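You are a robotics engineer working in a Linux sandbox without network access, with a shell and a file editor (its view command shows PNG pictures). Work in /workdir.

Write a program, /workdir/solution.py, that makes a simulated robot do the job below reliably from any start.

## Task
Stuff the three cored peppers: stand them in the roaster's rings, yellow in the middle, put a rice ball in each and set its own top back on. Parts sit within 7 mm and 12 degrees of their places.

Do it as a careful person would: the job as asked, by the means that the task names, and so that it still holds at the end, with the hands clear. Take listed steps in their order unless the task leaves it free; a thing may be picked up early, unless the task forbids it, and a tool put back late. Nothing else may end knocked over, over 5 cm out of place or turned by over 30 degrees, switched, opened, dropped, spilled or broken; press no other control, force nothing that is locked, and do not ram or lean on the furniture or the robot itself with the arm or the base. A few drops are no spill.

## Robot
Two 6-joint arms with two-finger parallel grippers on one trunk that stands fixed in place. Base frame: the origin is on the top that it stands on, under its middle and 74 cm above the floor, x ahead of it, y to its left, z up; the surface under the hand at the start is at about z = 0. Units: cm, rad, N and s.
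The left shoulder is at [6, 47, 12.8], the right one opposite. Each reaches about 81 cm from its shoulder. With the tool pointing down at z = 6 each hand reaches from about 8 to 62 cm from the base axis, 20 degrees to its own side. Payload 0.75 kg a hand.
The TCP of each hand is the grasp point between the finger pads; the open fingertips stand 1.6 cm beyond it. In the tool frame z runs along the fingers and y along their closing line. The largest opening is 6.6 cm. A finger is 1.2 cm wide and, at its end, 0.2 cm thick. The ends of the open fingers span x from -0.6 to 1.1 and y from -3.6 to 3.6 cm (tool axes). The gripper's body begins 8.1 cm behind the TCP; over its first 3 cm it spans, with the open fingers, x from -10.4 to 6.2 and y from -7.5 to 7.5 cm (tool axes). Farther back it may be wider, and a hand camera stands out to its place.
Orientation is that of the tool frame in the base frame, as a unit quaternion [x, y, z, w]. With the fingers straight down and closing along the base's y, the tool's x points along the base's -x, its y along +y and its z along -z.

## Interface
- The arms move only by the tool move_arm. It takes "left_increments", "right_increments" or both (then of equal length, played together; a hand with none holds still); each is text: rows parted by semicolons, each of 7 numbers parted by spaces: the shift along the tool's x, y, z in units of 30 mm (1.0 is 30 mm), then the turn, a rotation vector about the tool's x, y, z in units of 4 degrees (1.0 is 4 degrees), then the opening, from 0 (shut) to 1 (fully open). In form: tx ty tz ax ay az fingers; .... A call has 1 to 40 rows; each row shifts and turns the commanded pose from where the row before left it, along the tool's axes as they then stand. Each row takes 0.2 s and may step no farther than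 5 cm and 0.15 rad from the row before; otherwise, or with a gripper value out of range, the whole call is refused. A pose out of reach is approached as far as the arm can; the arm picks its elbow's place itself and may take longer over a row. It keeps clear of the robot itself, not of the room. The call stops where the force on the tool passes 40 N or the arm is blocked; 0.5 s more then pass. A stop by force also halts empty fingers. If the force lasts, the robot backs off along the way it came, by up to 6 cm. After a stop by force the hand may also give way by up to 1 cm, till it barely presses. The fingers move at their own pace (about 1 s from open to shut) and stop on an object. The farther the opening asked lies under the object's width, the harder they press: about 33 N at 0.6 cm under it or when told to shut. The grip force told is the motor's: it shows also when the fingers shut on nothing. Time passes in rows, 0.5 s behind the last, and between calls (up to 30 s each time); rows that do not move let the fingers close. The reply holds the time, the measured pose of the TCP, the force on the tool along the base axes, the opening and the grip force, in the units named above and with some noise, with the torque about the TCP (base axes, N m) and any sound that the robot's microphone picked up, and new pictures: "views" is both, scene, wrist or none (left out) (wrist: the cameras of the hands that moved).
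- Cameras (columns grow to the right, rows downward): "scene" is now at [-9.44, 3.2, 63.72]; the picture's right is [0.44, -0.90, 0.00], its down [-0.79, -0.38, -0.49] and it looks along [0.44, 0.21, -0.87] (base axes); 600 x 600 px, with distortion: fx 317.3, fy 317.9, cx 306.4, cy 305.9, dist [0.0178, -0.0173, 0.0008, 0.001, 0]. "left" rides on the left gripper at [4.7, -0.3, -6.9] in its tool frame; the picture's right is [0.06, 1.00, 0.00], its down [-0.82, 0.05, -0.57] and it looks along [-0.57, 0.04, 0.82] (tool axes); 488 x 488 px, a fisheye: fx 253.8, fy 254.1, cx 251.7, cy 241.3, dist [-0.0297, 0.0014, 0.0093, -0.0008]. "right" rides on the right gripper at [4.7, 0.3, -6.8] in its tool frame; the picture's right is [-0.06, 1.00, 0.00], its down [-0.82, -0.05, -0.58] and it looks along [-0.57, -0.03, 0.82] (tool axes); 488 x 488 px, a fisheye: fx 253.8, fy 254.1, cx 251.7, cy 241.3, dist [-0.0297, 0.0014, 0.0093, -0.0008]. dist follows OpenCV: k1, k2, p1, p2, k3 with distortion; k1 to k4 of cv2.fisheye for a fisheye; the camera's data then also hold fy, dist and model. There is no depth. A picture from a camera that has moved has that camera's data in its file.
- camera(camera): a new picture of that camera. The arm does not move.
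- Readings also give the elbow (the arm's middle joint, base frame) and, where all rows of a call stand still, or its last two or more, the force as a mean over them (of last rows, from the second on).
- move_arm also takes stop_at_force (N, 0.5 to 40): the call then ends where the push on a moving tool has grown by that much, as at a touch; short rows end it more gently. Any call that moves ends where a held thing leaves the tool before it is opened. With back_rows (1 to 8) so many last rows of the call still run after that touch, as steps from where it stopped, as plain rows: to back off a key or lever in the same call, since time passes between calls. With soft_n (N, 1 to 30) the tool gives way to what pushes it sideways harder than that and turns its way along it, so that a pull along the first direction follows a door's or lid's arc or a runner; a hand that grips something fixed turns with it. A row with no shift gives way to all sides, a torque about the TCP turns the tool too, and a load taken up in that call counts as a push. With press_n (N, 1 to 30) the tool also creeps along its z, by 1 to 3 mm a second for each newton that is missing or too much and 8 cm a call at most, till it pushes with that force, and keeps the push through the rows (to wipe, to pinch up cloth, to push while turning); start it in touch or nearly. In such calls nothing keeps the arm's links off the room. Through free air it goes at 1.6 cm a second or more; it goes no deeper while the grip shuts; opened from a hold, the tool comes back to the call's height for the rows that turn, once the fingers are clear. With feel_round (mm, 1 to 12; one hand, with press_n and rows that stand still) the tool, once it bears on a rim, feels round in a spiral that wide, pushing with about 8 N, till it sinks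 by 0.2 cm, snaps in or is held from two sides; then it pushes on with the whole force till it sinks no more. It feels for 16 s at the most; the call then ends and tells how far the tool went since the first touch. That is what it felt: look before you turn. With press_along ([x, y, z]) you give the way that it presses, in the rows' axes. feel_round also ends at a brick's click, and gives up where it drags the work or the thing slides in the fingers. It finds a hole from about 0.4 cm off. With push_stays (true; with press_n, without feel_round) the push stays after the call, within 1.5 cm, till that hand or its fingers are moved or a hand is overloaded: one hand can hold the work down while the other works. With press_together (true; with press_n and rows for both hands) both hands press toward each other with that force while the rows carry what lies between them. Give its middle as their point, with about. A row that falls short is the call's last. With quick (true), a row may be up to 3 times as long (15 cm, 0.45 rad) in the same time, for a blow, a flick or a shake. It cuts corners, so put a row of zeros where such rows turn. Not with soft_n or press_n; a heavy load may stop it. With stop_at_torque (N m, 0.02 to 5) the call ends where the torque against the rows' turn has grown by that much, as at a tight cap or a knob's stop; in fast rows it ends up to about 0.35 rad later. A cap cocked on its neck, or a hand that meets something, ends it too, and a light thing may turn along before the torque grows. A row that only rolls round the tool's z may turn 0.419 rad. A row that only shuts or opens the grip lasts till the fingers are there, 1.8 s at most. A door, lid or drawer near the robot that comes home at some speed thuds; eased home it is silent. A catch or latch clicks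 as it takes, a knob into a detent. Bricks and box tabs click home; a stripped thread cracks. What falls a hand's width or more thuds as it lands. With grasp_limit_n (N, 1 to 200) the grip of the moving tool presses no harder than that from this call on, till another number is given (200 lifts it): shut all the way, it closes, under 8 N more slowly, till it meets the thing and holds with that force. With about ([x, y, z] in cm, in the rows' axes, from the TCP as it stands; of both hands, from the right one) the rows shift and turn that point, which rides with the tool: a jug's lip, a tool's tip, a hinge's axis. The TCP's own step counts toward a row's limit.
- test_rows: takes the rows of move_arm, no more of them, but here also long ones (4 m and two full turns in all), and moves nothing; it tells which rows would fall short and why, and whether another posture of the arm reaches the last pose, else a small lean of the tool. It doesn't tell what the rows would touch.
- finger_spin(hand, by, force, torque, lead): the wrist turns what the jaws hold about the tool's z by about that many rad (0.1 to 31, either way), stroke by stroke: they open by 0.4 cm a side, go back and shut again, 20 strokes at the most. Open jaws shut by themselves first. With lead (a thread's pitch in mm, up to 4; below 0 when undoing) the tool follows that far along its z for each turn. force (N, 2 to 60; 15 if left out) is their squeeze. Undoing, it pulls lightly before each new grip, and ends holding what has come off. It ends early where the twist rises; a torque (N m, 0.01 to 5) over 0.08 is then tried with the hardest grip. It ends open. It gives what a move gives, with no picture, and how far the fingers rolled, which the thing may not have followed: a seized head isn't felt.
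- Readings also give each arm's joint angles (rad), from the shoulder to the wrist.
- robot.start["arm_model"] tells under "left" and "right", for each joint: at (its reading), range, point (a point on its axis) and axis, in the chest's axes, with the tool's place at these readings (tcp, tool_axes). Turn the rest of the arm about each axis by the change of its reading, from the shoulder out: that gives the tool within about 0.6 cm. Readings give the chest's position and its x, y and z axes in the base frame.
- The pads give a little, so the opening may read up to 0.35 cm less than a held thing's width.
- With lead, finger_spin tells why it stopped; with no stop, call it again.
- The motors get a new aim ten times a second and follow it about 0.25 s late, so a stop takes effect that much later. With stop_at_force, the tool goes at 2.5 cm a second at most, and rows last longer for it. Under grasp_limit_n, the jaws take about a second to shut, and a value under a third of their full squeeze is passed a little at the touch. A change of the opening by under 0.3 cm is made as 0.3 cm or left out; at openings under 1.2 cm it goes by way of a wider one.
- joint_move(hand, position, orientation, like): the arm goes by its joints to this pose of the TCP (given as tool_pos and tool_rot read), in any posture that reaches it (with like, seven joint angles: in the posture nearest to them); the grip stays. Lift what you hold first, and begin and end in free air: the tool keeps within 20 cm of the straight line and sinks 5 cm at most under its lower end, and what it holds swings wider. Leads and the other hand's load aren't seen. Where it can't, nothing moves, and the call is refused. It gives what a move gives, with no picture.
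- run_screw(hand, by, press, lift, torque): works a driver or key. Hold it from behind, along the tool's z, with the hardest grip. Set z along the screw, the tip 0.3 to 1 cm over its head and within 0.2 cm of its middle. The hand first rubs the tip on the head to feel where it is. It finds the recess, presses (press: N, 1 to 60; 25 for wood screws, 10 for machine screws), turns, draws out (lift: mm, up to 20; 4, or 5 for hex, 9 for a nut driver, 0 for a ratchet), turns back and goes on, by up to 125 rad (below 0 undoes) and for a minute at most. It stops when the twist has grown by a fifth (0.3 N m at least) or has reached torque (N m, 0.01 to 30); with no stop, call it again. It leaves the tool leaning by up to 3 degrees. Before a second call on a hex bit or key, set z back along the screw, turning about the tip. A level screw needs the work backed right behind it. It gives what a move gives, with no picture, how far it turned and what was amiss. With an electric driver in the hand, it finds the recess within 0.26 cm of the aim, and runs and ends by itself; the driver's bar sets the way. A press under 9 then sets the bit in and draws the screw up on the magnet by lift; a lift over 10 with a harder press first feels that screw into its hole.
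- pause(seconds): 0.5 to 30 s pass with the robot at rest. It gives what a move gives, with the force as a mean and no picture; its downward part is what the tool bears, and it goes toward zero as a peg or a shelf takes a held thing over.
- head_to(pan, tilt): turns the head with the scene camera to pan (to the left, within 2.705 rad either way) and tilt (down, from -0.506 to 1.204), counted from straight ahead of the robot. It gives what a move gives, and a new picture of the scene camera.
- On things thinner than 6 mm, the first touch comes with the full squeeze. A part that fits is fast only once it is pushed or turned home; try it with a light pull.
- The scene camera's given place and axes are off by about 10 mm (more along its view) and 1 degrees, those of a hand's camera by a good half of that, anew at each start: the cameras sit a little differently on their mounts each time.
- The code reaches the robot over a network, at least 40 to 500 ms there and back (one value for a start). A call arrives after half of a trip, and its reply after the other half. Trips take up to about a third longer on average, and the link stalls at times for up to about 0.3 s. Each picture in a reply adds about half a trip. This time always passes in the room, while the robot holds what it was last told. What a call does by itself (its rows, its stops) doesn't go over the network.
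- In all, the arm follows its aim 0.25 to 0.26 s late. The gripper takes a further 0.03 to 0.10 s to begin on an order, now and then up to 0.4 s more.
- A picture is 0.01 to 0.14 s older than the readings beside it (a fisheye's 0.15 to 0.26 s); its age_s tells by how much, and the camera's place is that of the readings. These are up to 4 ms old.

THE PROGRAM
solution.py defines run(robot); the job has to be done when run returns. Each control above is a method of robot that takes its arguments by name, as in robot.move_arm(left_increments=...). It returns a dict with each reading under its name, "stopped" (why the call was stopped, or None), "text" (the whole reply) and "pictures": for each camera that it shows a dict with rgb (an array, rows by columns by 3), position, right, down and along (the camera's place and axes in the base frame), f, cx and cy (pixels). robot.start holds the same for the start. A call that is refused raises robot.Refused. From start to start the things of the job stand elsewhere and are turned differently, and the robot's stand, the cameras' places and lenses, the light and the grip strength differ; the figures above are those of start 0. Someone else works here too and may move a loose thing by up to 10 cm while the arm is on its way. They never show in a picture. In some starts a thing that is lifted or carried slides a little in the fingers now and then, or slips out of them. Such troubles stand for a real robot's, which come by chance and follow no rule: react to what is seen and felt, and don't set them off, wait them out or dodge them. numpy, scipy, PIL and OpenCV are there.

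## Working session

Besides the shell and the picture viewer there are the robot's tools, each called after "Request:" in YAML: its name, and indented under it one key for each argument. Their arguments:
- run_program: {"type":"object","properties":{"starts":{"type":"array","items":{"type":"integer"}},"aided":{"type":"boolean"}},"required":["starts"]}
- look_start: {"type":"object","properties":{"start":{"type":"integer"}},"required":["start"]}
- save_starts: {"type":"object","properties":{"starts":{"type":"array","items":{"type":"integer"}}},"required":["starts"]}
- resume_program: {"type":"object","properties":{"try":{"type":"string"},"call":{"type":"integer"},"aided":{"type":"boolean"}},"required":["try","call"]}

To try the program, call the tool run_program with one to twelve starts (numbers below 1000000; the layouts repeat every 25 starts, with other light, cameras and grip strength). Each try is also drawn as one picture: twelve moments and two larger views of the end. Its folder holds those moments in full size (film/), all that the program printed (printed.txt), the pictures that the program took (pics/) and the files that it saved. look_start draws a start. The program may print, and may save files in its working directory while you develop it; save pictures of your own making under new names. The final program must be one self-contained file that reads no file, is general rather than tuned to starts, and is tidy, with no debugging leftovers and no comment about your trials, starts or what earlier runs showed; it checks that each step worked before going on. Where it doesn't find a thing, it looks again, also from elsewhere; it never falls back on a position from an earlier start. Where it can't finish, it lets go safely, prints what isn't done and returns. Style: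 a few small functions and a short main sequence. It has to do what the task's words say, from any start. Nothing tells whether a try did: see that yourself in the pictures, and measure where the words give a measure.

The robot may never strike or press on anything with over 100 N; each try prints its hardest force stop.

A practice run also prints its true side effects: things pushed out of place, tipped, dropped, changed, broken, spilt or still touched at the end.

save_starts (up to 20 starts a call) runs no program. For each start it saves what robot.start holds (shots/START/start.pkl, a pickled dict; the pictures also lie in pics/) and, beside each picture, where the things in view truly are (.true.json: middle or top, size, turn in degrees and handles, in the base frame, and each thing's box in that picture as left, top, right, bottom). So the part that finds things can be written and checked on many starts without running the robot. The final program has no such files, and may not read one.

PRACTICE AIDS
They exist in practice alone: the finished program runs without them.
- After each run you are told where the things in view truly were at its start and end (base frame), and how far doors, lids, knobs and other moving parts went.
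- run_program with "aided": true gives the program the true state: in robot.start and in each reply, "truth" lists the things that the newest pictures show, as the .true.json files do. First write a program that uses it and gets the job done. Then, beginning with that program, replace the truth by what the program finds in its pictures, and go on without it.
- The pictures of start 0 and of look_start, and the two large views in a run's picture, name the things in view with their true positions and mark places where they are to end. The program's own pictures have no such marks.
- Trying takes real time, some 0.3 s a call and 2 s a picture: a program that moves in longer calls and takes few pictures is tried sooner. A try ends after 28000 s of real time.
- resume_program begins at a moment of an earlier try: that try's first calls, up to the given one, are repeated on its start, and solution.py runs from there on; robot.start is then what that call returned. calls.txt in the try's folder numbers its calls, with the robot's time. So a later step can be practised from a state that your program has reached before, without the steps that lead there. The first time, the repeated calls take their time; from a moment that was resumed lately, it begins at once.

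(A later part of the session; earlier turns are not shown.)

```bash
cd /workdir; sed -n 1,420p solution.py
```

```text
"""Stuff three cored peppers, working with the left arm and the camera on its hand.

The arm's readings are some degrees off, so a round of pictures first calibrates arm and camera.
Every thing is measured by fitting the outline of its known shape to the pictures.
Lengths are in cm, angles in rad, and poses are 4 x 4 matrices in the base frame.
"""
import collections
import functools
import itertools

import cv2
import numpy as np
from numpy.linalg import inv, norm
from scipy.ndimage import gaussian_filter, gaussian_filter1d
from scipy.spatial.transform import Rotation

DEG = np.pi / 180
X, Y, Z = 0, 1, 2


class Trouble(Exception):
    """A step did not work out; the table has to be looked over before going on."""


# ---------------------------------------------------------------- poses

def shift(x=0.0, y=0.0, z=0.0):
    offset = np.stack(np.broadcast_arrays(x, y, z), -1)
    pose = np.tile(np.eye(4), offset.shape[:-1] + (1, 1))
    pose[..., :3, 3] = offset
    return pose


def turn(axis, angle):
    i, j = (axis + 1) % 3, (axis + 2) % 3
    pose = np.tile(np.eye(4), np.shape(angle) + (1, 1))
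    pose[..., i, i] = pose[..., j, j] = np.cos(angle)
    pose[..., j, i] = np.sin(angle)
    pose[..., i, j] = -pose[..., j, i]
    return pose


def twist(step):
    """The pose that shifts by step[:3] and turns by the rotation vector step[3:]."""
    pose = shift(*step[:3])
    pose[:3, :3] = Rotation.from_rotvec(step[3:]).as_matrix()
    return pose


def step_between(start, end):
    """Shift and rotation vector from one pose to another, in the axes of the first."""
    change = inv(start) @ end
    return np.r_[change[:3, 3], Rotation.from_matrix(change[:3, :3]).as_rotvec()]


def gap_between(start, end, lever):
    """How far apart two poses are, with their turn counted on a lever of this length."""
    return norm(step_between(start, end) * np.repeat([1, lever], 3))


def moved(pose, points):
    return points @ np.swapaxes(pose[..., :3, :3], -1, -2) + pose[..., None, :3, 3]


def tilt_of(pose):
    return np.arccos(np.clip(pose[..., 2, 2], -1, 1))


def yaw_of(pose):
    return np.arctan2(pose[1, 0] - pose[0, 1], pose[0, 0] + pose[1, 1])


def grid(*axes):
    """All combinations of the given values, one array for each axis."""
    return [a.ravel() for a in np.meshgrid(*axes, indexing='ij')]


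def in_parts(function, array, size):
    """Apply a function to a long array part by part, to spare memory."""
    return np.concatenate([function(array[k:k + size]) for k in range(0, len(array) or 1, size)])


def sigmoid(x):
    return 1 / (1 + np.exp(-np.clip(x, -30, 30)))


# ---------------------------------------------------------------- convex solids

DIRECTIONS = np.array([d for d in itertools.product((-1, 0, 1), repeat=3) if any(d)])
DIRECTIONS = DIRECTIONS / norm(DIRECTIONS, axis=1, keepdims=True)


def solid(points, pose=np.eye(4)):
    """The bounding planes of a convex solid round points that are given in a pose's frame."""
    normals = DIRECTIONS @ pose[:3, :3].T
    return np.c_[normals, (moved(pose, points) @ normals.T).max(0)].astype(np.float32)


def box(xs, ys, zs):
    return np.stack(grid(xs, ys, zs), 1)


def drum(radius, zs):
    angle, z = grid(np.arange(16) * np.pi / 8, zs)
    return np.c_[radius * np.cos(angle), radius * np.sin(angle), z]


def distance(points, solids):
    """How far points are from the nearest of the solids (never too large a figure)."""
    def nearest(part):
        part, gap = part.T.astype(np.float32), np.full(len(part), np.inf, np.float32)
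        for planes in solids:
            np.minimum(gap, (planes[:, :3] @ part - planes[:, 3:]).max(0), out=gap)
        return gap

    return in_parts(nearest, points.reshape(-1, 3), 8000).reshape(points.shape[:-1])


def crosses(eye, points, planes, beyond=False):
    """Whether the sight lines to these points (or also beyond them) pass through a solid."""
    rate = (points - eye) @ planes[:, :3].T
    reach = (planes[:, 3] - planes[:, :3] @ eye) / np.where(abs(rate) < 1e-9, 1e-9, rate)
    enter = np.where(rate <= -1e-9, reach, 0).max(-1)
    leave = np.where(rate > -1e-9, reach, np.inf).min(-1)
    return (enter < leave) & (leave > 0) & (beyond | (enter < 1))


def rod(start, end, radius, count):
    """A row of spheres (x, y, z, radius)."""
    return np.c_[np.linspace(start, end, count), np.full(count, radius)]


# ---------------------------------------------------------------- the left arm's geometry

SHOULDER = np.array([6.0, 47.0, 12.8])
UPPER_ARM = np.array([5.96, 0.0, 30.01])
FOREARM, HAND = 30.0, 19.97
LOWEST = np.array([-2.0, -1.7, 0.6, -2.6, 0.25, -2.85])
HIGHEST = np.array([2.2, 1.15, 3.0, 2.6, 2.15, 2.85])
FULL_OPENING = 6.6
PAD = np.array([0.28, 0.0, 0.9])
DOWN = turn(Y, np.pi)
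QUARTERS = turn(Z, np.arange(4) * np.pi / 2)


def link_poses(joints):
    """Poses of upper arm, forearm and tool."""
    q = np.moveaxis(joints, -1, 0)
    upper = shift(*SHOULDER) @ turn(Z, -q[0]) @ turn(Y, q[1])
    fore = upper @ shift(*UPPER_ARM) @ turn(Y, q[2])
    wrist = fore @ shift(z=FOREARM) @ turn(Z, -q[3]) @ turn(Y, q[4])
    return upper, fore, wrist @ turn(Z, -q[5]) @ shift(z=HAND)


def tool_pose(joints):
    return link_poses(joints)[2]


def joints_for(tool):
    """Elbow-up joint angles for tool poses; out of reach the elbow comes out straight."""
    x, y, z = np.moveaxis(tool[..., :3, 3] - HAND * tool[..., :3, 2] - SHOULDER, -1, 0)
    upper, bend = norm(UPPER_ARM), np.arctan2(UPPER_ARM[0], UPPER_ARM[2])
    span = np.sqrt(x * x + y * y + z * z)
    lean = np.arctan2(np.hypot(x, y), z)
    near = lean - np.arccos(np.clip((upper ** 2 + span ** 2 - FOREARM ** 2) / (2 * upper * span), -1, 1))
    far = lean + np.arccos(np.clip((FOREARM ** 2 + span ** 2 - upper ** 2) / (2 * FOREARM * span), -1, 1))
    waist = -np.arctan2(y, x)
    w = turn(Y, -far) @ turn(Z, waist) @ tool
    return np.stack([waist, near - bend, far - near + bend, -np.arctan2(w[..., 1, 2], w[..., 0, 2]),
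                     tilt_of(w), -np.arctan2(w[..., 2, 1], -w[..., 2, 0])], -1)


def limit_margins(joints):
    """How far each joint is from the nearer end of its range."""
    return np.minimum(joints - LOWEST, HIGHEST - joints)


class Calibration:
    """How the arm and its camera truly lie: joint offsets, sag, the arm's footing and the camera's mount."""
    SPREAD = np.r_[[0.015] * 3, 0.05, 0.02, 0.05, [0.007] * 4, 0.3, [0.006] * 2, [0.4, 0.4, 0.8], [0.01] * 3]

    def __init__(self, values=np.zeros(19)):
        self.values = values
        self.offsets, self.sag = values[:6], values[6:10]
        self.footing = shift(*SHOULDER) @ twist(np.r_[0, 0, values[10:13], 0]) @ shift(*-SHOULDER)
        self.mount = twist(values[13:])

    def joint_errors(self, joints):
        q = np.moveaxis(joints, -1, 0)
        fore = q[1] + q[2]
        hand = np.sin(fore) * np.cos(q[4]) + np.cos(fore) * np.cos(q[3]) * np.sin(q[4])
        elbow = np.sin(fore) + 0.3 * hand
        loads = [np.sin(q[1] + 0.2) + 0.7 * elbow, elbow, np.sin(fore) * np.sin(q[3]) * np.sin(q[4]),
                 np.sin(fore) * np.cos(q[3]) * np.cos(q[4]) + np.cos(fore) * np.sin(q[4])]
        errors = np.zeros_like(joints) + self.offsets
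        errors[..., 1:5] += np.stack(loads, -1) * self.sag
        return errors

    def links(self, joints):
        return [self.footing @ pose for pose in link_poses(joints + self.joint_errors(joints))]

    def tool(self, joints):
        return self.links(joints)[2]

    def joints(self, tool):
        true = joints_for(inv(self.footing) @ tool)
        return true - self.joint_errors(true - self.joint_errors(true))


OWN_BASE = [solid(drum(11, (0, 2.5)), shift(*SHOULDER[:2])), solid(drum(7.8, (0, 16)), shift(*SHOULDER[:2]))]
# The robot itself refuses to bring the hand, as it reads it, into these.
KEEP_OUT = [solid(drum(11.6, (0, 3.3)), shift(*SHOULDER[:2])), solid(drum(10.2, (0, 8.4)), shift(*SHOULDER[:2])),
            solid(box((-14, 6), (36.3, 57.7), (0, 8.6)))]
HEAD_POLE = solid(drum(5, (0, 80)), turn(Y, -11 * DEG))
UPPER_ARM_SPHERES = np.r_[rod((0, 0, 10), (0, 0, 24), 2.8, 4), rod((1, 0, 29), UPPER_ARM, 4.2, 2)]
UPPER_ARM_BOX = solid(box((-4, 4), (-4.8, 4.8), (0, 32)))
FOREARM_SPHERES = rod((0, 0, 5), (0, 0, FOREARM), 3.6, 7)
GRIPPER_SPHERES = np.r_[rod((0, -6.1, -8.5), (0, 6.1, -8.5), 1.9, 7),
                        rod((4.9, 0, -8.2), (3.5, 0, -10.5), 1.6, 2),
                        rod((-1.8, 0, -11.4), (0, 0, -HAND), 3.5, 4),
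                        rod((-9, -0.8, -11.6), (-9, 0.8, -11.6), 2.8, 2),
                        rod((-6, 0, -12), (-6, 0, -12), 2.4, 1)]


def finger_corners(opening, back):
    """Corners of both fingers' cross-sections this far back from their tips: side, section, corner, xyz."""
    back = np.asarray(back, float)[:, None]
    inner = opening / 2 + 0.09 * back
    outer = inner + np.minimum(0.2 + 0.39 * back, 2.3)
    half = np.minimum(0.55 + 0.35 * back, 2.6)
    x, y = PAD[X] + half * [1, 1, -1, -1], np.where([True, False, False, True], inner, outer)
    return np.stack([np.stack(np.broadcast_arrays(x, side * y, 1.6 - back), -1) for side in (-1, 1)])


def hand_spheres(opening):
    """Spheres in the tool frame that outline gripper and fingers."""
    corners = finger_corners(opening, [0, 1.2, 2.6, 4.2, 6])
    points = np.r_[corners.reshape(-1, 3), corners[:, 2:, 1:3].mean(2).reshape(-1, 3)]
    return np.r_[GRIPPER_SPHERES, np.c_[points, np.zeros(len(points))]]


# ---------------------------------------------------------------- the things

COLOURS = ('yellow', 'red', 'green')
PEPPER_HEIGHT, BALL_RADIUS, BALL_SEAT = 5.5, 1.68, 2.35
RING_SPACING, RING_RADIUS, RING_HEIGHT, PAN_FLOOR = 8.22, 3.37, 3.06, 0.4
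PAN_HALF, PAN_CORNER, PAN_HEIGHT = np.array([13.71, 5.37]), 1.78, 2.02


def lobed(radii, heights, lobes=(), rows=22, columns=96):
    """Surface points of a body with this profile and a four-lobed section, notched on its x and y axes."""
    along = np.r_[0, np.cumsum(np.hypot(np.diff(radii), np.diff(heights)))]
    s, angle = grid(np.linspace(0, along[-1], rows), np.arange(columns) * 2 * np.pi / columns)
    r = np.interp(s, along, radii) * (1 + sum(c * np.cos(4 * (k + 1) * angle) for k, c in enumerate(lobes)))
    return np.c_[r * np.cos(angle), r * np.sin(angle), np.interp(s, along, heights)]


def pan_outline():
    angle = np.arange(4)[:, None] * np.pi / 2 + np.linspace(0, np.pi / 2, 8)
    corners = np.array([[1, 1], [-1, 1], [-1, -1], [1, -1]])[:, None] * (PAN_HALF - PAN_CORNER)
    loop = (corners + PAN_CORNER * np.stack([np.cos(angle), np.sin(angle)], -1)).reshape(-1, 2)
    loop = np.r_[loop, loop[:1]]
    along = np.r_[0, np.cumsum(norm(np.diff(loop, axis=0), axis=1))]
    s = np.linspace(0, along[-1], 96, endpoint=False)
    return np.c_[np.interp(s, along, loop[:, 0]), np.interp(s, along, loop[:, 1]), np.full(96, PAN_HEIGHT)]


PEPPER_LOBES = (-0.05, -0.011, -0.003, -0.003)
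ARC = np.linspace(0, np.pi, 19)
SURFACE = {
    'pepper': lobed([1.53, 1.8, 2.04, 2.26, 2.4, 2.52, 2.63, 2.7, 2.78, 2.83],
                    [0, 0.15, 0.4, 0.8, 1.4, 2.2, 3, 4, 4.8, PEPPER_HEIGHT], PEPPER_LOBES, 28),
    'top': lobed([2.7, 2.74, 2.67, 2.47, 2.14, 1.8], [0, 0.36, 0.79, 1.12, 1.32, 1.44],
                 (-0.057, -0.014, -0.006, -0.003), 12),
    'ball': lobed(BALL_RADIUS * np.sin(ARC), -1.76 * np.cos(ARC), rows=30, columns=64),
    'roaster': np.r_[pan_outline(), pan_outline() * [1, 1, 0]]}
STEM = np.r_[drum(0.9, (1.4,)), drum(1.2, (3.9,))]
STEM_END = np.array([0, 0.75, 3.78])
STEM_GRIP = shift(z=1.5) @ turn(X, -18 * DEG) @ shift(z=1.3)
INNER_RIM = lobed([2.83, 2.83], [PEPPER_HEIGHT] * 2, PEPPER_LOBES, 1, 48)
INNER_RIM[:, :2] *= 1 - 0.445 / norm(INNER_RIM[:, :2], axis=1, keepdims=True)
RINGS = [lobed([RING_RADIUS] * 2, [RING_HEIGHT] * 2, (), 1, 40) + [k * RING_SPACING, 0, 0] for k in (-1, 0, 1)]
ROASTER_PARTS = [box(xs, ys, (0, PAN_HEIGHT)) for side in (-1, 1) for xs, ys in (
    (side * (PAN_HALF[0] - [0, 0.4]), PAN_HALF[1] * np.array([-1, 1])),
    (PAN_HALF[0] * np.array([-1, 1]), side * (PAN_HALF[1] - [0, 0.4])))]
RING_PIECE = box((3.1, 3.45), (-1.3, 1.3), (0, RING_HEIGHT))
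ROASTER_PARTS += [moved(shift(k * RING_SPACING) @ turn(Z, j * np.pi / 4), RING_PIECE)
                  for k in (-1, 0, 1) for j in range(8)]
MIDDLE = {'pepper': 3.0, 'top': 0.7, 'ball': 0.0, 'roaster': 1.5}


class Thing:
    """A pepper, top, loose rice ball or the roaster. The frame is at its foot, a ball's at its middle."""

    def __init__(self, kind, colour, pose):
        self.kind, self.colour, self.pose = kind, colour, pose
        self.well_seen = self.accepted = self.filled = False
        self.tries, self.times_rested, self.way, self.strictness = 0, 0, kind, 1.0
        self.name = {'ball': 'rice ball', 'roaster': 'roaster'}.get(kind, f'{colour} {kind}')

    @property
    def middle(self):
        return (self.pose @ [0, 0, MIDDLE[self.kind], 1])[:3]

    @property
    def body(self):
        return solid(SURFACE[self.kind][::3], self.pose)

    @property
    def solids(self):
        extra = {'top': STEM, 'roaster': np.concatenate(RINGS) * 1.04}
        return [self.body] + ([solid(extra[self.kind], self.pose)] if self.kind in extra else [])

    def alarm(self):
        """The trouble of not seeing it in its place; should it prove to be there, less evidence will do next time."""
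        self.strictness = max(self.strictness - 0.25, 0.4)
        return Trouble(f'the {self.name} is not where it was')

    def over(self, roaster):
        return (abs((inv(roaster.pose) @ [*self.middle, 1])[:2]) < PAN_HALF).all()


# ---------------------------------------------------------------- pictures

def project(picture, points):
    """Pixels of points that are given in the camera's own axes."""
    x, y, z = np.moveaxis(points, -1, 0)
    k = picture['dist']
    if picture['model'] == 'fisheye':
        r = np.hypot(x, y) + 1e-9
        angle = np.arctan2(r, z)
        a2 = np.minimum(angle * angle, 2)
        scale = angle * (1 + a2 * (k[0] + a2 * (k[1] + a2 * (k[2] + a2 * k[3])))) / r
        x, y = x * scale, y * scale
    else:
        x, y = x / np.maximum(z, 1e-3), y / np.maximum(z, 1e-3)
        r2 = np.minimum(x * x + y * y, 3)
        scale = 1 + r2 * (k[0] + r2 * (k[1] + r2 * k[4]))
        x, y = (x * scale + 2 * k[2] * x * y + k[3] * (r2 + 2 * x * x),
                y * scale + 2 * k[3] * x * y + k[2] * (r2 + 2 * y * y))
    return np.stack([picture['f'] * x + picture['cx'], picture['fy'] * y + picture['cy']], -1)


def told_pose(picture):
    pose = shift(*picture['position'])
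    pose[:3, :3] = Rotation.from_matrix(np.transpose([picture[a] for a in ('right', 'down', 'along')])).as_matrix()
    return pose


def sample(image, pixels):
    """The image's values at these pixels; zero outside it."""
    flat = np.clip(pixels.reshape(-1, 2), -9, 9999).astype(np.float32)
    padded = np.concatenate([flat, np.zeros((-len(flat) % 256, 2), np.float32)]).reshape(-1, 256, 2)
    values = cv2.remap(image, padded, None, cv2.INTER_LINEAR).reshape(-1, *image.shape[2:])
    return values[:len(flat)].reshape(pixels.shape[:-1] + image.shape[2:])


def table_colour(pictures):
    """The usual colour of the table top in one camera's pictures; colours are judged against it."""
    spots = box(np.arange(8, 46.0), np.arange(-5, 34.0), (0,))
    seen = np.concatenate([sample(p['rgb'].astype(np.float32), project(p, moved(inv(told_pose(p)), spots)))
                           for p in pictures])
    seen = seen[(seen[:, 1] > 35) & (seen.max(1) < 250)]
    warmth = np.log((seen[:, 0] + 2) / (seen[:, 2] + 2))
    usual = np.median(warmth)
    for _ in range(3):
        usual = np.median(warmth[abs(warmth - usual) < 0.3])
    seen = seen[abs(warmth - usual) < 0.15]
    return np.median(seen / seen[:, 1:2], 0)


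def tones(rgb):
    """Brightness, and redness and blueness against green, each as a logarithm."""
    r, g, b = np.moveaxis(rgb, -1, 0)
    return np.log((r + g + b) / 3 + 12), np.log((r + 2) / (g + 2)), np.log((b + 2) / (g + 2))


LIKENESS = {
    'red': lambda u, v: sigmoid((u - 0.5 + 0.1 * v) / 0.07),
    'yellow': lambda u, v: sigmoid((-v - 0.55) / 0.07) * sigmoid((u + 0.17) / 0.04) * sigmoid((0.6 - u) / 0.05),
    'green': lambda u, v: sigmoid((-u - 0.28 - 0.25 * np.maximum(v, -0.2)) / 0.04) * sigmoid((0.15 - v) / 0.06),
    'blue': lambda u, v: sigmoid((v - u - 0.75) / 0.08) * sigmoid((v - 0.3) / 0.05),
    'table': lambda u, v: sigmoid((0.13 - np.hypot(u, v)) / 0.02),
    'stem end': lambda u, v: np.exp(-0.5 * ((u + 0.135) / 0.06) ** 2 - 0.5 * ((v + 0.19) / 0.14) ** 2)}
EDGE_DOUBT = {'rice': 0.06, 'green': 0.035}
SHADE = {'red': (1, -1, 0), 'yellow': (0, 1, -1), 'blue': (-1, 0, 1)}


def graininess(rgb):
    """How strongly and evenly the brightness changes in all directions, where the colour is light to deep brown."""
    def around(values):
        return cv2.GaussianBlur(values, (0, 0), 2.5)

    brightness, u, v = tones(rgb)
    dx, dy = cv2.Sobel(brightness, -1, 1, 0) / 8, cv2.Sobel(brightness, -1, 0, 1) / 8
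    mean, uneven = around(dx * dx + dy * dy) / 2, np.hypot(around(dx * dx - dy * dy) / 2, around(dx * dy))
    least, most = np.sqrt(np.maximum(mean - uneven, 0)), np.sqrt(mean + uneven) + 1e-4
    brown = sigmoid((0.17 - abs(around(u + 0.65 * v) - 0.07)) / 0.02) * sigmoid((0.42 - abs(around(v) + 0.2)) / 0.03)
    return brown * sigmoid((least - 0.025) / 0.004) * sigmoid((least / most - 0.45) / 0.04)


def rice_patches(rgb, size):
    """Where rice grains show: grainy patches of at least this size in pixels."""
    disc = cv2.getStructuringElement(cv2.MORPH_ELLIPSE, (size, size))
    grains = cv2.morphologyEx((255 * graininess(rgb)).astype(np.uint8), cv2.MORPH_CLOSE, disc)
    return cv2.morphologyEx(grains, cv2.MORPH_OPEN, disc[1:-1, 1:-1])


class View:
    """A picture, with its colours set against the table's, and where it was taken from."""

    def __init__(self, picture, table, joints, width, calibration):
        self.picture, self.joints, self.width = picture, joints, width
        self.on_hand = picture['model'] == 'fisheye'
        self.told = told_pose(picture)
        self.nudge = np.zeros(6)
        rgb = cv2.GaussianBlur(picture['rgb'].astype(np.float32), (0, 0), 0.7) / table
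        self.image = np.minimum(32 * rgb, 65535).astype(np.uint16)
        self.rice = rice_patches(rgb, 11 if self.on_hand else 7)
        self.place(calibration)
```

Request:
run_program:
  starts: [210,211,212,213,214,215,216,217,218,219]

```text
start 210: the program ran to its end; ended at 1085 s after 424 calls; force stops 0; side effects: none; picture: runs/029_start210/film.png
truly, at the start (base frame, cm): pepper roaster middle [39.2, 19.6, 1.6], turned -96.0 degrees; cored red pepper middle [40.7, 41.2, 3.8], turned 120.0 degrees; rice ball middle [26.3, -8.1, 2.3], turned -79.0 degrees; red pepper top middle [29.5, 51.8, 3.0], turned -90.0 degrees; cored yellow pepper middle [21.6, 25.8, 2.8], turned 150.0 degrees; rice ball middle [33.0, -5.8, 2.3], turned -9.0 degrees; yellow pepper top middle [38.3, 51.9, 3.0], turned 0.0 degrees; cored green pepper middle [18.2, 55.1, 2.8], turned 29.0 degrees; rice ball middle [40.0, -5.4, 2.3], turned 61.0 degrees; green pepper top middle [64.6, 47.5, 2.0], turned -128.0 degrees; freezer caddy middle [35.8, -47.1, 1.1], turned -90.0 degrees; leaflet middle [63.2, -47.1, 13.3], turned -90.0 degrees; bamboo chopping board middle [38.3, 47.3, 0.5], turned -90.0 degrees; orange pepper wedge middle [37.3, -28.6, 2.3], turned 70.0 degrees; mixed pepper tub middle [43.3, -65.6, 2.7], turned -90.0 degrees; green pepper wedge middle [45.1, -28.2, 2.3], turned -120.0 degrees
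truly, at the end (base frame, cm): pepper roaster middle [39.2, 19.6, 1.6], turned -96.0 degrees; cored red pepper middle [39.7, 27.9, 3.2], turned 83.0 degrees; red pepper top middle [39.7, 27.8, 7.9], turned -97.0 degrees; cored yellow pepper middle [39.1, 19.6, 3.2], turned -98.0 degrees; yellow pepper top middle [38.9, 19.6, 7.9], turned -9.0 degrees; cored green pepper middle [38.5, 11.5, 3.2], turned -5.0 degrees; green pepper top middle [38.7, 11.6, 7.9], turned 174.0 degrees; freezer caddy middle [35.8, -47.1, 1.1], turned -90.0 degrees; bamboo chopping board middle [38.3, 47.3, 0.5], turned -90.0 degrees; green pepper wedge middle [29.8, -28.4, 2.3], turned -75.0 degrees; orange pepper wedge middle [37.3, -28.6, 2.3], turned 70.0 degrees; leaflet middle [63.2, 18.9, 13.3], turned -90.0 degrees; green pepper wedge middle [45.1, -28.2, 2.3], turned -120.0 degrees; small white chopping board middle [37.3, -24.6, 0.5], turned -90.0 degrees; red pepper wedge middle [30.0, -20.8, 2.3], turned -110.0 degrees; green pepper wedge middle [37.4, -20.6, 2.3], turned 110.0 degrees
Looking again: the yellow pepper is not where it was
Looking again: the arm stopped: stopped in row 14 (left hand): the held thing left the tool; the commanded pose is now the measured one
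Looking again: the roaster is not where it was
Done.

start 211: the program ran to its end; ended at 811 s after 306 calls; force stops 0; side effects: none; picture: runs/029_start211/film.png
truly, at the start (base frame, cm): pepper roaster middle [27.4, 21.9, 1.6], turned 9.0 degrees; cored red pepper middle [32.4, 36.7, 3.8], turned 161.0 degrees; rice ball middle [21.8, -12.5, 2.3], turned -75.0 degrees; red pepper top middle [19.2, 48.0, 3.0], turned 144.0 degrees; cored yellow pepper middle [29.0, 3.9, 2.8], turned 98.0 degrees; rice ball middle [28.3, -9.7, 2.3], turned -5.0 degrees; yellow pepper top middle [57.3, 41.1, 2.0], turned 54.0 degrees; cored green pepper middle [34.7, 53.4, 2.8], turned -65.0 degrees; rice ball middle [35.3, -8.9, 2.3], turned 65.0 degrees; green pepper top middle [46.5, 50.8, 2.5], turned -108.0 degrees; oblong plate middle [28.5, -10.2, 0.6], turned -75.0 degrees; green pepper wedge middle [32.4, -25.6, 2.3], turned 110.0 degrees; yellow pepper wedge middle [39.9, -25.8, 2.3], turned -65.0 degrees; red pepper wedge middle [25.0, -25.8, 2.3], turned -110.0 degrees; small white chopping board middle [32.3, -29.6, 0.5], turned -90.0 degrees; leaflet middle [58.1, 12.9, 13.3], turned -90.0 degrees
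truly, at the end (base frame, cm): pepper roaster middle [27.4, 21.9, 1.6], turned 9.0 degrees; cored red pepper middle [19.3, 20.6, 3.2], turned 99.0 degrees; red pepper top middle [19.4, 20.6, 7.9], turned 10.0 degrees; cored yellow pepper middle [27.2, 21.9, 3.2], turned 98.0 degrees; yellow pepper top middle [27.0, 22.2, 7.9], turned -79.0 degrees; cored green pepper middle [35.4, 23.1, 3.2], turned -81.0 degrees; green pepper top middle [35.4, 23.1, 7.9], turned -170.0 degrees; orange pepper wedge middle [32.2, -33.6, 2.3], turned 70.0 degrees; bamboo chopping board middle [30.8, 42.0, 0.5], turned -96.0 degrees; green pepper wedge middle [24.7, -33.4, 2.3], turned -75.0 degrees; green pepper wedge middle [40.1, -33.2, 2.3], turned -120.0 degrees; freezer caddy middle [30.8, -52.1, 1.1], turned -90.0 degrees; small white chopping board middle [32.3, -29.6, 0.5], turned -90.0 degrees; leaflet middle [58.1, 12.9, 13.3], turned -90.0 degrees; green pepper wedge middle [32.4, -25.6, 2.3], turned 110.0 degrees; red pepper wedge middle [25.0, -25.8, 2.3], turned -110.0 degrees
Done.

start 212: the program ran to its end; ended at 889 s after 349 calls; force stops 0; side effects: none; picture: runs/029_start212/film.png
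truly, at the start (base frame, cm): pepper roaster middle [35.8, 28.5, 1.6], turned -12.0 degrees; cored red pepper middle [47.8, 68.5, 2.8], turned -41.0 degrees; rice ball middle [20.7, 9.2, 2.3], turned -120.0 degrees; red pepper top middle [19.0, 57.4, 3.0], turned 21.0 degrees; cored yellow pepper middle [20.4, 42.7, 2.8], turned -174.0 degrees; rice ball middle [27.3, 6.6, 2.3], turned -50.0 degrees; yellow pepper top middle [40.8, 43.1, 2.0], turned 150.0 degrees; cored green pepper middle [58.2, 59.9, 2.8], turned 4.0 degrees; rice ball middle [32.8, 2.2, 2.3], turned 20.0 degrees; green pepper top middle [40.3, 53.3, 3.0], turned -95.0 degrees; oblong plate middle [27.0, 6.1, 0.6], turned -120.0 degrees; red pepper wedge middle [30.0, -10.8, 2.3], turned -110.0 degrees; green pepper wedge middle [37.4, -10.6, 2.3], turned 110.0 degrees; green pepper wedge middle [29.7, -18.4, 2.3], turned -75.0 degrees; small white chopping board middle [37.3, -14.6, 0.5], turned -90.0 degrees; yellow pepper wedge middle [44.9, -10.8, 2.3], turned -65.0 degrees
truly, at the end (base frame, cm): pepper roaster middle [35.8, 28.5, 1.6], turned -12.0 degrees; cored red pepper middle [43.8, 26.8, 3.2], turned -12.0 degrees; red pepper top middle [43.7, 26.6, 7.9], turned -104.0 degrees; cored yellow pepper middle [35.8, 28.5, 3.2], turned 167.0 degrees; yellow pepper top middle [35.8, 28.5, 7.9], turned 73.0 degrees; cored green pepper middle [28.0, 30.1, 3.2], turned -101.0 degrees; green pepper top middle [28.0, 30.1, 7.9], turned -102.0 degrees; leaflet middle [62.9, 31.5, 13.3], turned -89.0 degrees; freezer caddy middle [35.8, -37.1, 1.1], turned -90.0 degrees; green pepper tub middle [29.8, -55.6, 2.7], turned -90.0 degrees; mixed pepper tub middle [43.3, -55.6, 2.7], turned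 -90.0 degrees; green pepper wedge middle [29.7, -18.4, 2.3], turned -75.0 degrees; orange pepper wedge middle [37.3, -18.6, 2.3], turned 70.0 degrees; oblong plate middle [27.0, 6.1, 0.6], turned -120.0 degrees; leaflet middle [63.2, -37.1, 13.3], turned -90.0 degrees; green pepper wedge middle [45.1, -18.2, 2.3], turned -120.0 degrees
Looking again: the roaster is not where it was
Done.

start 213: the program ran to its end; ended at 772 s after 306 calls; force stops 0; side effects: none; picture: runs/029_start213/film.png
truly, at the start (base frame, cm): pepper roaster middle [31.2, 16.2, 1.6], turned -89.0 degrees; cored red pepper middle [51.5, 44.8, 2.8], turned -97.0 degrees; rice ball middle [14.3, -10.7, 2.3], turned -77.0 degrees; red pepper top middle [18.2, 33.6, 2.7], turned 87.0 degrees; cored yellow pepper middle [10.9, 17.3, 2.8], turned 153.0 degrees; rice ball middle [20.8, -8.1, 2.3], turned -7.0 degrees; yellow pepper top middle [33.8, 37.9, 3.0], turned 179.0 degrees; cored green pepper middle [25.9, 56.8, 2.8], turned 133.0 degrees; rice ball middle [27.9, -7.4, 2.3], turned 63.0 degrees; green pepper top middle [43.1, 25.5, 2.0], turned 39.0 degrees; oblong plate middle [21.0, -8.6, 0.6], turned -77.0 degrees; bamboo chopping board middle [32.8, 42.1, 0.5], turned -90.0 degrees; green pepper wedge middle [32.4, -25.6, 2.3], turned 110.0 degrees; red pepper wedge middle [25.0, -25.8, 2.3], turned -110.0 degrees; yellow pepper wedge middle [39.9, -25.8, 2.3], turned -65.0 degrees; leaflet middle [58.2, 13.9, 13.3], turned -90.0 degrees
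truly, at the end (base frame, cm): pepper roaster middle [31.2, 16.2, 1.6], turned -89.0 degrees; cored red pepper middle [31.3, 8.1, 3.2], turned -179.0 degrees; red pepper top middle [31.3, 8.2, 7.9], turned 93.0 degrees; cored yellow pepper middle [31.2, 16.2, 3.2], turned -177.0 degrees; yellow pepper top middle [31.1, 16.1, 7.9], turned -177.0 degrees; cored green pepper middle [31.2, 24.5, 3.2], turned 91.0 degrees; green pepper top middle [31.0, 24.5, 7.9], turned 0.0 degrees; bamboo chopping board middle [32.8, 42.1, 0.5], turned -90.0 degrees; orange pepper wedge middle [32.2, -33.6, 2.3], turned 70.0 degrees; green pepper wedge middle [24.7, -33.4, 2.3], turned -75.0 degrees; green pepper wedge middle [40.1, -33.2, 2.3], turned -120.0 degrees; leaflet middle [58.2, 13.9, 13.3], turned -90.0 degrees; freezer caddy middle [30.8, -52.1, 1.1], turned -90.0 degrees; small white chopping board middle [32.3, -29.6, 0.5], turned -90.0 degrees; green pepper wedge middle [32.4, -25.6, 2.3], turned 110.0 degrees; red pepper wedge middle [25.0, -25.8, 2.3], turned -110.0 degrees
Done.

start 214: the program ran to its end; ended at 788 s after 333 calls; force stops 0; side effects: none; picture: runs/029_start214/film.png
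truly, at the start (base frame, cm): pepper roaster middle [25.2, 19.4, 1.6], turned -6.0 degrees; cored red pepper middle [29.8, 61.6, 2.6], turned -96.0 degrees; rice ball middle [26.2, -7.1, 2.3], turned -80.0 degrees; red pepper top middle [19.2, 45.0, 2.6], turned -79.0 degrees; cored yellow pepper middle [46.3, 23.9, 2.8], turned 49.0 degrees; rice ball middle [32.9, -5.0, 2.3], turned -10.0 degrees; yellow pepper top middle [19.3, 32.9, 2.0], turned 88.0 degrees; cored green pepper middle [44.9, 41.6, 3.8], turned -164.0 degrees; rice ball middle [39.9, -4.8, 2.3], turned 60.0 degrees; green pepper top middle [45.9, 54.3, 3.0], turned 19.0 degrees; oblong plate middle [33.0, -5.5, 0.6], turned -80.0 degrees; red pepper wedge middle [30.0, -20.8, 2.3], turned -110.0 degrees; green pepper wedge middle [37.4, -20.6, 2.3], turned 110.0 degrees; bamboo chopping board middle [34.3, 48.6, 0.5], turned -83.0 degrees; yellow pepper wedge middle [44.9, -20.8, 2.3], turned -65.0 degrees; small white chopping board middle [37.3, -24.6, 0.5], turned -90.0 degrees
truly, at the end (base frame, cm): pepper roaster middle [25.2, 19.4, 1.6], turned -6.0 degrees; cored red pepper middle [33.4, 18.9, 3.2], turned 84.0 degrees; red pepper top middle [33.4, 18.9, 7.9], turned -97.0 degrees; cored yellow pepper middle [25.2, 19.8, 3.2], turned -5.0 degrees; yellow pepper top middle [25.3, 20.0, 7.9], turned 83.0 degrees; cored green pepper middle [17.1, 20.6, 3.2], turned 85.0 degrees; green pepper top middle [17.0, 20.6, 7.9], turned -5.0 degrees; freezer caddy middle [35.8, -47.1, 1.1], turned -90.0 degrees; green pepper wedge middle [29.7, -28.4, 2.3], turned -75.0 degrees; orange pepper wedge middle [37.3, -28.6, 2.3], turned 70.0 degrees; bamboo chopping board middle [34.3, 48.6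, 0.5], turned -83.0 degrees; leaflet middle [62.5, 14.1, 13.3], turned -91.0 degrees; green pepper wedge middle [45.1, -28.2, 2.3], turned -120.0 degrees; small white chopping board middle [37.3, -24.6, 0.5], turned -90.0 degrees; red pepper wedge middle [30.0, -20.8, 2.3], turned -110.0 degrees; green pepper wedge middle [37.4, -20.6, 2.3], turned 110.0 degrees
Done.

start 215: the program ran to its end; ended at 753 s after 303 calls; force stops 0; side effects: none; picture: runs/029_start215/film.png
truly, at the start (base frame, cm): pepper roaster middle [33.3, 13.8, 1.6], turned 16.0 degrees; cored red pepper middle [58.2, 48.9, 2.8], turned 31.0 degrees; rice ball middle [29.3, -7.2, 2.3], turned -79.0 degrees; red pepper top middle [20.0, 56.2, 2.0], turned -28.0 degrees; cored yellow pepper middle [36.5, 39.5, 3.8], turned 12.0 degrees; rice ball middle [36.0, -4.8, 2.3], turned -9.0 degrees; yellow pepper top middle [37.4, 49.5, 3.0], turned 167.0 degrees; cored green pepper middle [23.3, 32.8, 2.8], turned 21.0 degrees; rice ball middle [43.0, -4.4, 2.3], turned 61.0 degrees; green pepper top middle [28.1, 45.1, 3.0], turned -166.0 degrees; oblong plate middle [36.0, -5.3, 0.6], turned -79.0 degrees; red pepper wedge middle [30.0, -20.8, 2.3], turned -110.0 degrees; green pepper wedge middle [37.4, -20.6, 2.3], turned 110.0 degrees; yellow pepper wedge middle [44.9, -20.8, 2.3], turned -65.0 degrees; small white chopping board middle [37.3, -24.6, 0.5], turned -90.0 degrees; green pepper wedge middle [29.8, -28.4, 2.3], turned -75.0 degrees
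truly, at the end (base frame, cm): pepper roaster middle [33.3, 13.8, 1.6], turned 16.0 degrees; cored red pepper middle [41.2, 16.1, 3.2], turned -75.0 degrees; red pepper top middle [41.0, 16.3, 7.9], turned 14.0 degrees; cored yellow pepper middle [33.2, 14.2, 3.2], turned -74.0 degrees; yellow pepper top middle [33.1, 14.3, 7.9], turned 105.0 degrees; cored green pepper middle [25.4, 11.6, 3.2], turned 16.0 degrees; green pepper top middle [25.4, 11.6, 7.9], turned -164.0 degrees; freezer caddy middle [35.8, -47.1, 1.1], turned -90.0 degrees; bamboo chopping board middle [37.8, 47.1, 0.5], turned -90.0 degrees; green pepper wedge middle [29.8, -28.4, 2.3], turned -75.0 degrees; leaflet middle [63.0, 19.4, 13.3], turned -89.0 degrees; orange pepper wedge middle [37.3, -28.6, 2.3], turned 70.0 degrees; green pepper wedge middle [45.1, -28.2, 2.3], turned -120.0 degrees; small white chopping board middle [37.3, -24.6, 0.5], turned -90.0 degrees; red pepper wedge middle [30.0, -20.8, 2.3], turned -110.0 degrees; green pepper wedge middle [37.4, -20.6, 2.3], turned 110.0 degrees
Done.

start 216: the program ran to its end; ended at 917 s after 373 calls; force stops 0; side effects: none; picture: runs/029_start216/film.png
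truly, at the start (base frame, cm): pepper roaster middle [15.6, 19.6, 1.6], turned 16.0 degrees; cored red pepper middle [40.0, 30.9, 2.8], turned -74.0 degrees; rice ball middle [20.5, -0.5, 2.3], turned -80.0 degrees; red pepper top middle [16.3, 56.9, 2.5], turned 74.0 degrees; cored yellow pepper middle [35.9, 16.6, 2.8], turned 161.0 degrees; rice ball middle [27.2, 1.7, 2.3], turned -10.0 degrees; yellow pepper top middle [22.2, 44.4, 3.0], turned 129.0 degrees; cored green pepper middle [7.9, 62.2, 2.8], turned -156.0 degrees; rice ball middle [34.3, 2.0, 2.3], turned 60.0 degrees; green pepper top middle [41.0, 54.7, 3.0], turned 86.0 degrees; leaflet middle [58.2, -42.1, 13.3], turned -90.0 degrees; freezer caddy middle [30.8, -42.1, 1.1], turned -90.0 degrees; mixed pepper tub middle [38.3, -60.6, 2.7], turned -90.0 degrees; green pepper tub middle [24.8, -60.6, 2.7], turned -90.0 degrees; green pepper wedge middle [40.1, -23.2, 2.3], turned -120.0 degrees; orange pepper wedge middle [32.3, -23.6, 2.3], turned 70.0 degrees
truly, at the end (base frame, cm): pepper roaster middle [15.6, 19.6, 1.6], turned 16.0 degrees; cored red pepper middle [23.4, 21.9, 3.2], turned -73.0 degrees; red pepper top middle [23.2, 22.1, 7.9], turned 106.0 degrees; cored yellow pepper middle [15.5, 19.7, 3.2], turned 105.0 degrees; yellow pepper top middle [15.6, 19.8, 7.9], turned 102.0 degrees; cored green pepper middle [7.7, 17.7, 3.2], turned 106.0 degrees; green pepper top middle [7.7, 17.6, 7.9], turned 16.0 degrees; leaflet middle [57.4, 22.0, 13.3], turned -91.0 degrees; freezer caddy middle [30.8, -42.1, 1.1], turned -90.0 degrees; bamboo chopping board middle [31.9, 50.7, 0.5], turned -94.0 degrees; orange pepper wedge middle [32.3, -23.6, 2.3], turned 70.0 degrees; green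 pepper wedge middle [24.8, -23.4, 2.3], turned -75.0 degrees; mixed pepper tub middle [38.3, -60.6, 2.7], turned -90.0 degrees; green pepper tub middle [24.8, -60.6, 2.7], turned -90.0 degrees; green pepper wedge middle [40.1, -23.2, 2.3], turned -120.0 degrees; leaflet middle [58.2, -42.1, 13.3], turned -90.0 degrees
Looking again: the arm does not follow
Done.

start 217: the program ran to its end; ended at 752 s after 295 calls; force stops 0; side effects: none; picture: runs/029_start217/film.png
truly, at the start (base frame, cm): pepper roaster middle [40.3, 15.2, 1.6], turned -74.0 degrees; cored red pepper middle [65.8, 41.4, 2.8], turned -30.0 degrees; rice ball middle [21.5, -8.5, 2.3], turned -102.0 degrees; red pepper top middle [23.1, 46.5, 2.7], turned -107.0 degrees; cored yellow pepper middle [24.3, 6.8, 2.8], turned 28.0 degrees; rice ball middle [28.5, -9.0, 2.3], turned -32.0 degrees; yellow pepper top middle [18.8, 32.9, 2.0], turned 129.0 degrees; cored green pepper middle [30.4, 55.0, 2.8], turned -82.0 degrees; rice ball middle [35.1, -11.5, 2.3], turned 38.0 degrees; green pepper top middle [42.4, 46.1, 3.0], turned 172.0 degrees; oblong plate middle [28.4, -9.5, 0.6], turned -102.0 degrees; bamboo chopping board middle [37.8, 42.1, 0.5], turned -90.0 degrees; red pepper wedge middle [30.0, -25.8, 2.3], turned -110.0 degrees; green pepper wedge middle [37.4, -25.6, 2.3], turned 110.0 degrees; yellow pepper wedge middle [44.9, -25.8, 2.3], turned -65.0 degrees; small white chopping board middle [37.3, -29.6, 0.5], turned -90.0 degrees
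truly, at the end (base frame, cm): pepper roaster middle [40.3, 15.2, 1.6], turned -74.0 degrees; cored red pepper middle [37.7, 23.1, 3.2], turned -164.0 degrees; red pepper top middle [37.7, 23.0, 7.9], turned -164.0 degrees; cored yellow pepper middle [40.1, 15.2, 3.2], turned 17.0 degrees; yellow pepper top middle [40.1, 15.3, 7.9], turned 105.0 degrees; cored green pepper middle [42.6, 7.5, 3.2], turned -163.0 degrees; green pepper top middle [42.7, 7.5, 7.9], turned 107.0 degrees; bamboo chopping board middle [37.8, 42.1, 0.5], turned -90.0 degrees; green pepper wedge middle [29.7, -33.4, 2.3], turned -75.0 degrees; orange pepper wedge middle [37.2, -33.6, 2.3], turned 70.0 degrees; freezer caddy middle [35.8, -52.1, 1.1], turned -90.0 degrees; green pepper wedge middle [45.1, -33.2, 2.3], turned -120.0 degrees; small white chopping board middle [37.3, -29.6, 0.5], turned -90.0 degrees; red pepper wedge middle [30.0, -25.8, 2.3], turned -110.0 degrees; green pepper wedge middle [37.4, -25.6, 2.3], turned 110.0 degrees; leaflet middle [63.2, 13.9, 13.3], turned -90.0 degrees
Done.

start 218: the program ran to its end; ended at 870 s after 341 calls; force stops 0; side effects: none; picture: runs/029_start218/film.png
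truly, at the start (base frame, cm): pepper roaster middle [31.1, 9.7, 1.6], turned 5.0 degrees; cored red pepper middle [11.5, 28.5, 2.8], turned -170.0 degrees; rice ball middle [20.3, -8.5, 2.3], turned -75.0 degrees; red pepper top middle [24.6, 38.3, 3.0], turned 129.0 degrees; cored yellow pepper middle [43.9, 56.8, 2.8], turned 9.0 degrees; rice ball middle [26.8, -5.7, 2.3], turned -5.0 degrees; yellow pepper top middle [28.2, 22.1, 2.0], turned 61.0 degrees; cored green pepper middle [28.7, 55.4, 2.8], turned 115.0 degrees; rice ball middle [33.9, -4.9, 2.3], turned 65.0 degrees; green pepper top middle [37.6, 26.4, 2.0], turned -121.0 degrees; oblong plate middle [27.0, -6.2, 0.6], turned -75.0 degrees; bamboo chopping board middle [32.8, 42.1, 0.5], turned -90.0 degrees; leaflet middle [58.2, 13.9, 13.3], turned -90.0 degrees; green pepper wedge middle [32.4, -25.6, 2.3], turned 110.0 degrees; red pepper wedge middle [25.0, -25.8, 2.3], turned -110.0 degrees; yellow pepper wedge middle [39.9, -25.8, 2.3], turned -65.0 degrees
truly, at the end (base frame, cm): pepper roaster middle [31.1, 9.7, 1.6], turned 5.0 degrees; cored red pepper middle [22.7, 9.3, 3.2], turned -176.0 degrees; red pepper top middle [22.7, 9.3, 7.9], turned 97.0 degrees; cored yellow pepper middle [31.2, 9.9, 3.2], turned -84.0 degrees; yellow pepper top middle [31.1, 9.8, 7.9], turned 2.0 degrees; cored green pepper middle [39.3, 10.4, 3.2], turned 5.0 degrees; green pepper top middle [39.2, 10.4, 7.9], turned -175.0 degrees; bamboo chopping board middle [32.8, 42.1, 0.5], turned -90.0 degrees; orange pepper wedge middle [32.2, -33.6, 2.3], turned 70.0 degrees; green pepper wedge middle [24.7, -33.4, 2.3], turned -75.0 degrees; green pepper wedge middle [40.1, -33.2, 2.3], turned -120.0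 degrees; leaflet middle [58.2, 13.9, 13.3], turned -90.0 degrees; freezer caddy middle [30.8, -52.1, 1.1], turned -90.0 degrees; small white chopping board middle [32.3, -29.6, 0.5], turned -90.0 degrees; green pepper wedge middle [32.4, -25.6, 2.3], turned 110.0 degrees; red pepper wedge middle [25.0, -25.8, 2.3], turned -110.0 degrees
Done.

start 219: the program ran to its end; ended at 1003 s after 374 calls; force stops 0; side effects: none; picture: runs/029_start219/film.png
truly, at the start (base frame, cm): pepper roaster middle [23.0, 21.0, 1.6], turned -122.0 degrees; cored red pepper middle [46.6, 42.6, 3.8], turned -90.0 degrees; rice ball middle [26.6, -3.4, 2.3], turned -114.0 degrees; red pepper top middle [24.5, 58.6, 2.5], turned 45.0 degrees; cored yellow pepper middle [20.2, 46.8, 2.8], turned -164.0 degrees; rice ball middle [33.4, -5.3, 2.3], turned -44.0 degrees; yellow pepper top middle [41.9, 50.6, 3.0], turned -123.0 degrees; cored green pepper middle [57.7, 54.0, 2.7], turned 109.0 degrees; rice ball middle [39.3, -9.2, 2.3], turned 26.0 degrees; green pepper top middle [41.6, 21.6, 2.0], turned -178.0 degrees; freezer caddy middle [35.8, -47.1, 1.1], turned -90.0 degrees; bamboo chopping board middle [37.8, 47.1, 0.5], turned -90.0 degrees; leaflet middle [63.2, -47.1, 13.3], turned -90.0 degrees; orange pepper wedge middle [37.3, -28.6, 2.3], turned 70.0 degrees; mixed pepper tub middle [43.3, -65.6, 2.7], turned -90.0 degrees; green pepper wedge middle [45.1, -28.2, 2.3], turned -120.0 degrees
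truly, at the end (base frame, cm): pepper roaster middle [23.0, 21.1, 1.6], turned -122.0 degrees; cored red pepper middle [18.5, 14.2, 3.2], turned -123.0 degrees; red pepper top middle [18.5, 14.3, 7.9], turned -34.0 degrees; cored yellow pepper middle [22.9, 21.2, 3.2], turned 147.0 degrees; yellow pepper top middle [22.9, 21.2, 7.9], turned 152.0 degrees; cored green pepper middle [27.2, 28.2, 3.2], turned -32.0 degrees; green pepper top middle [27.2, 28.3, 7.9], turned -121.0 degrees; freezer caddy middle [35.8, -47.1, 1.1], turned -90.0 degrees; bamboo chopping board middle [37.8, 47.1, 0.5], turned -90.0 degrees; green pepper wedge middle [29.8, -28.4, 2.3], turned -75.0 degrees; leaflet middle [63.2, 18.9, 13.3], turned -90.0 degrees; orange pepper wedge middle [37.3, -28.6, 2.3], turned 70.0 degrees; green pepper wedge middle [45.1, -28.2, 2.3], turned -120.0 degrees; small white chopping board middle [37.3, -24.6, 0.5], turned -90.0 degrees; red pepper wedge middle [30.0, -20.8, 2.3], turned -110.0 degrees; green pepper wedge middle [37.4, -20.6, 2.3], turned 110.0 degrees
Looking again: the pictures of the round do not agree
Looking again: the green pepper has slid in the fingers
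Done.
```

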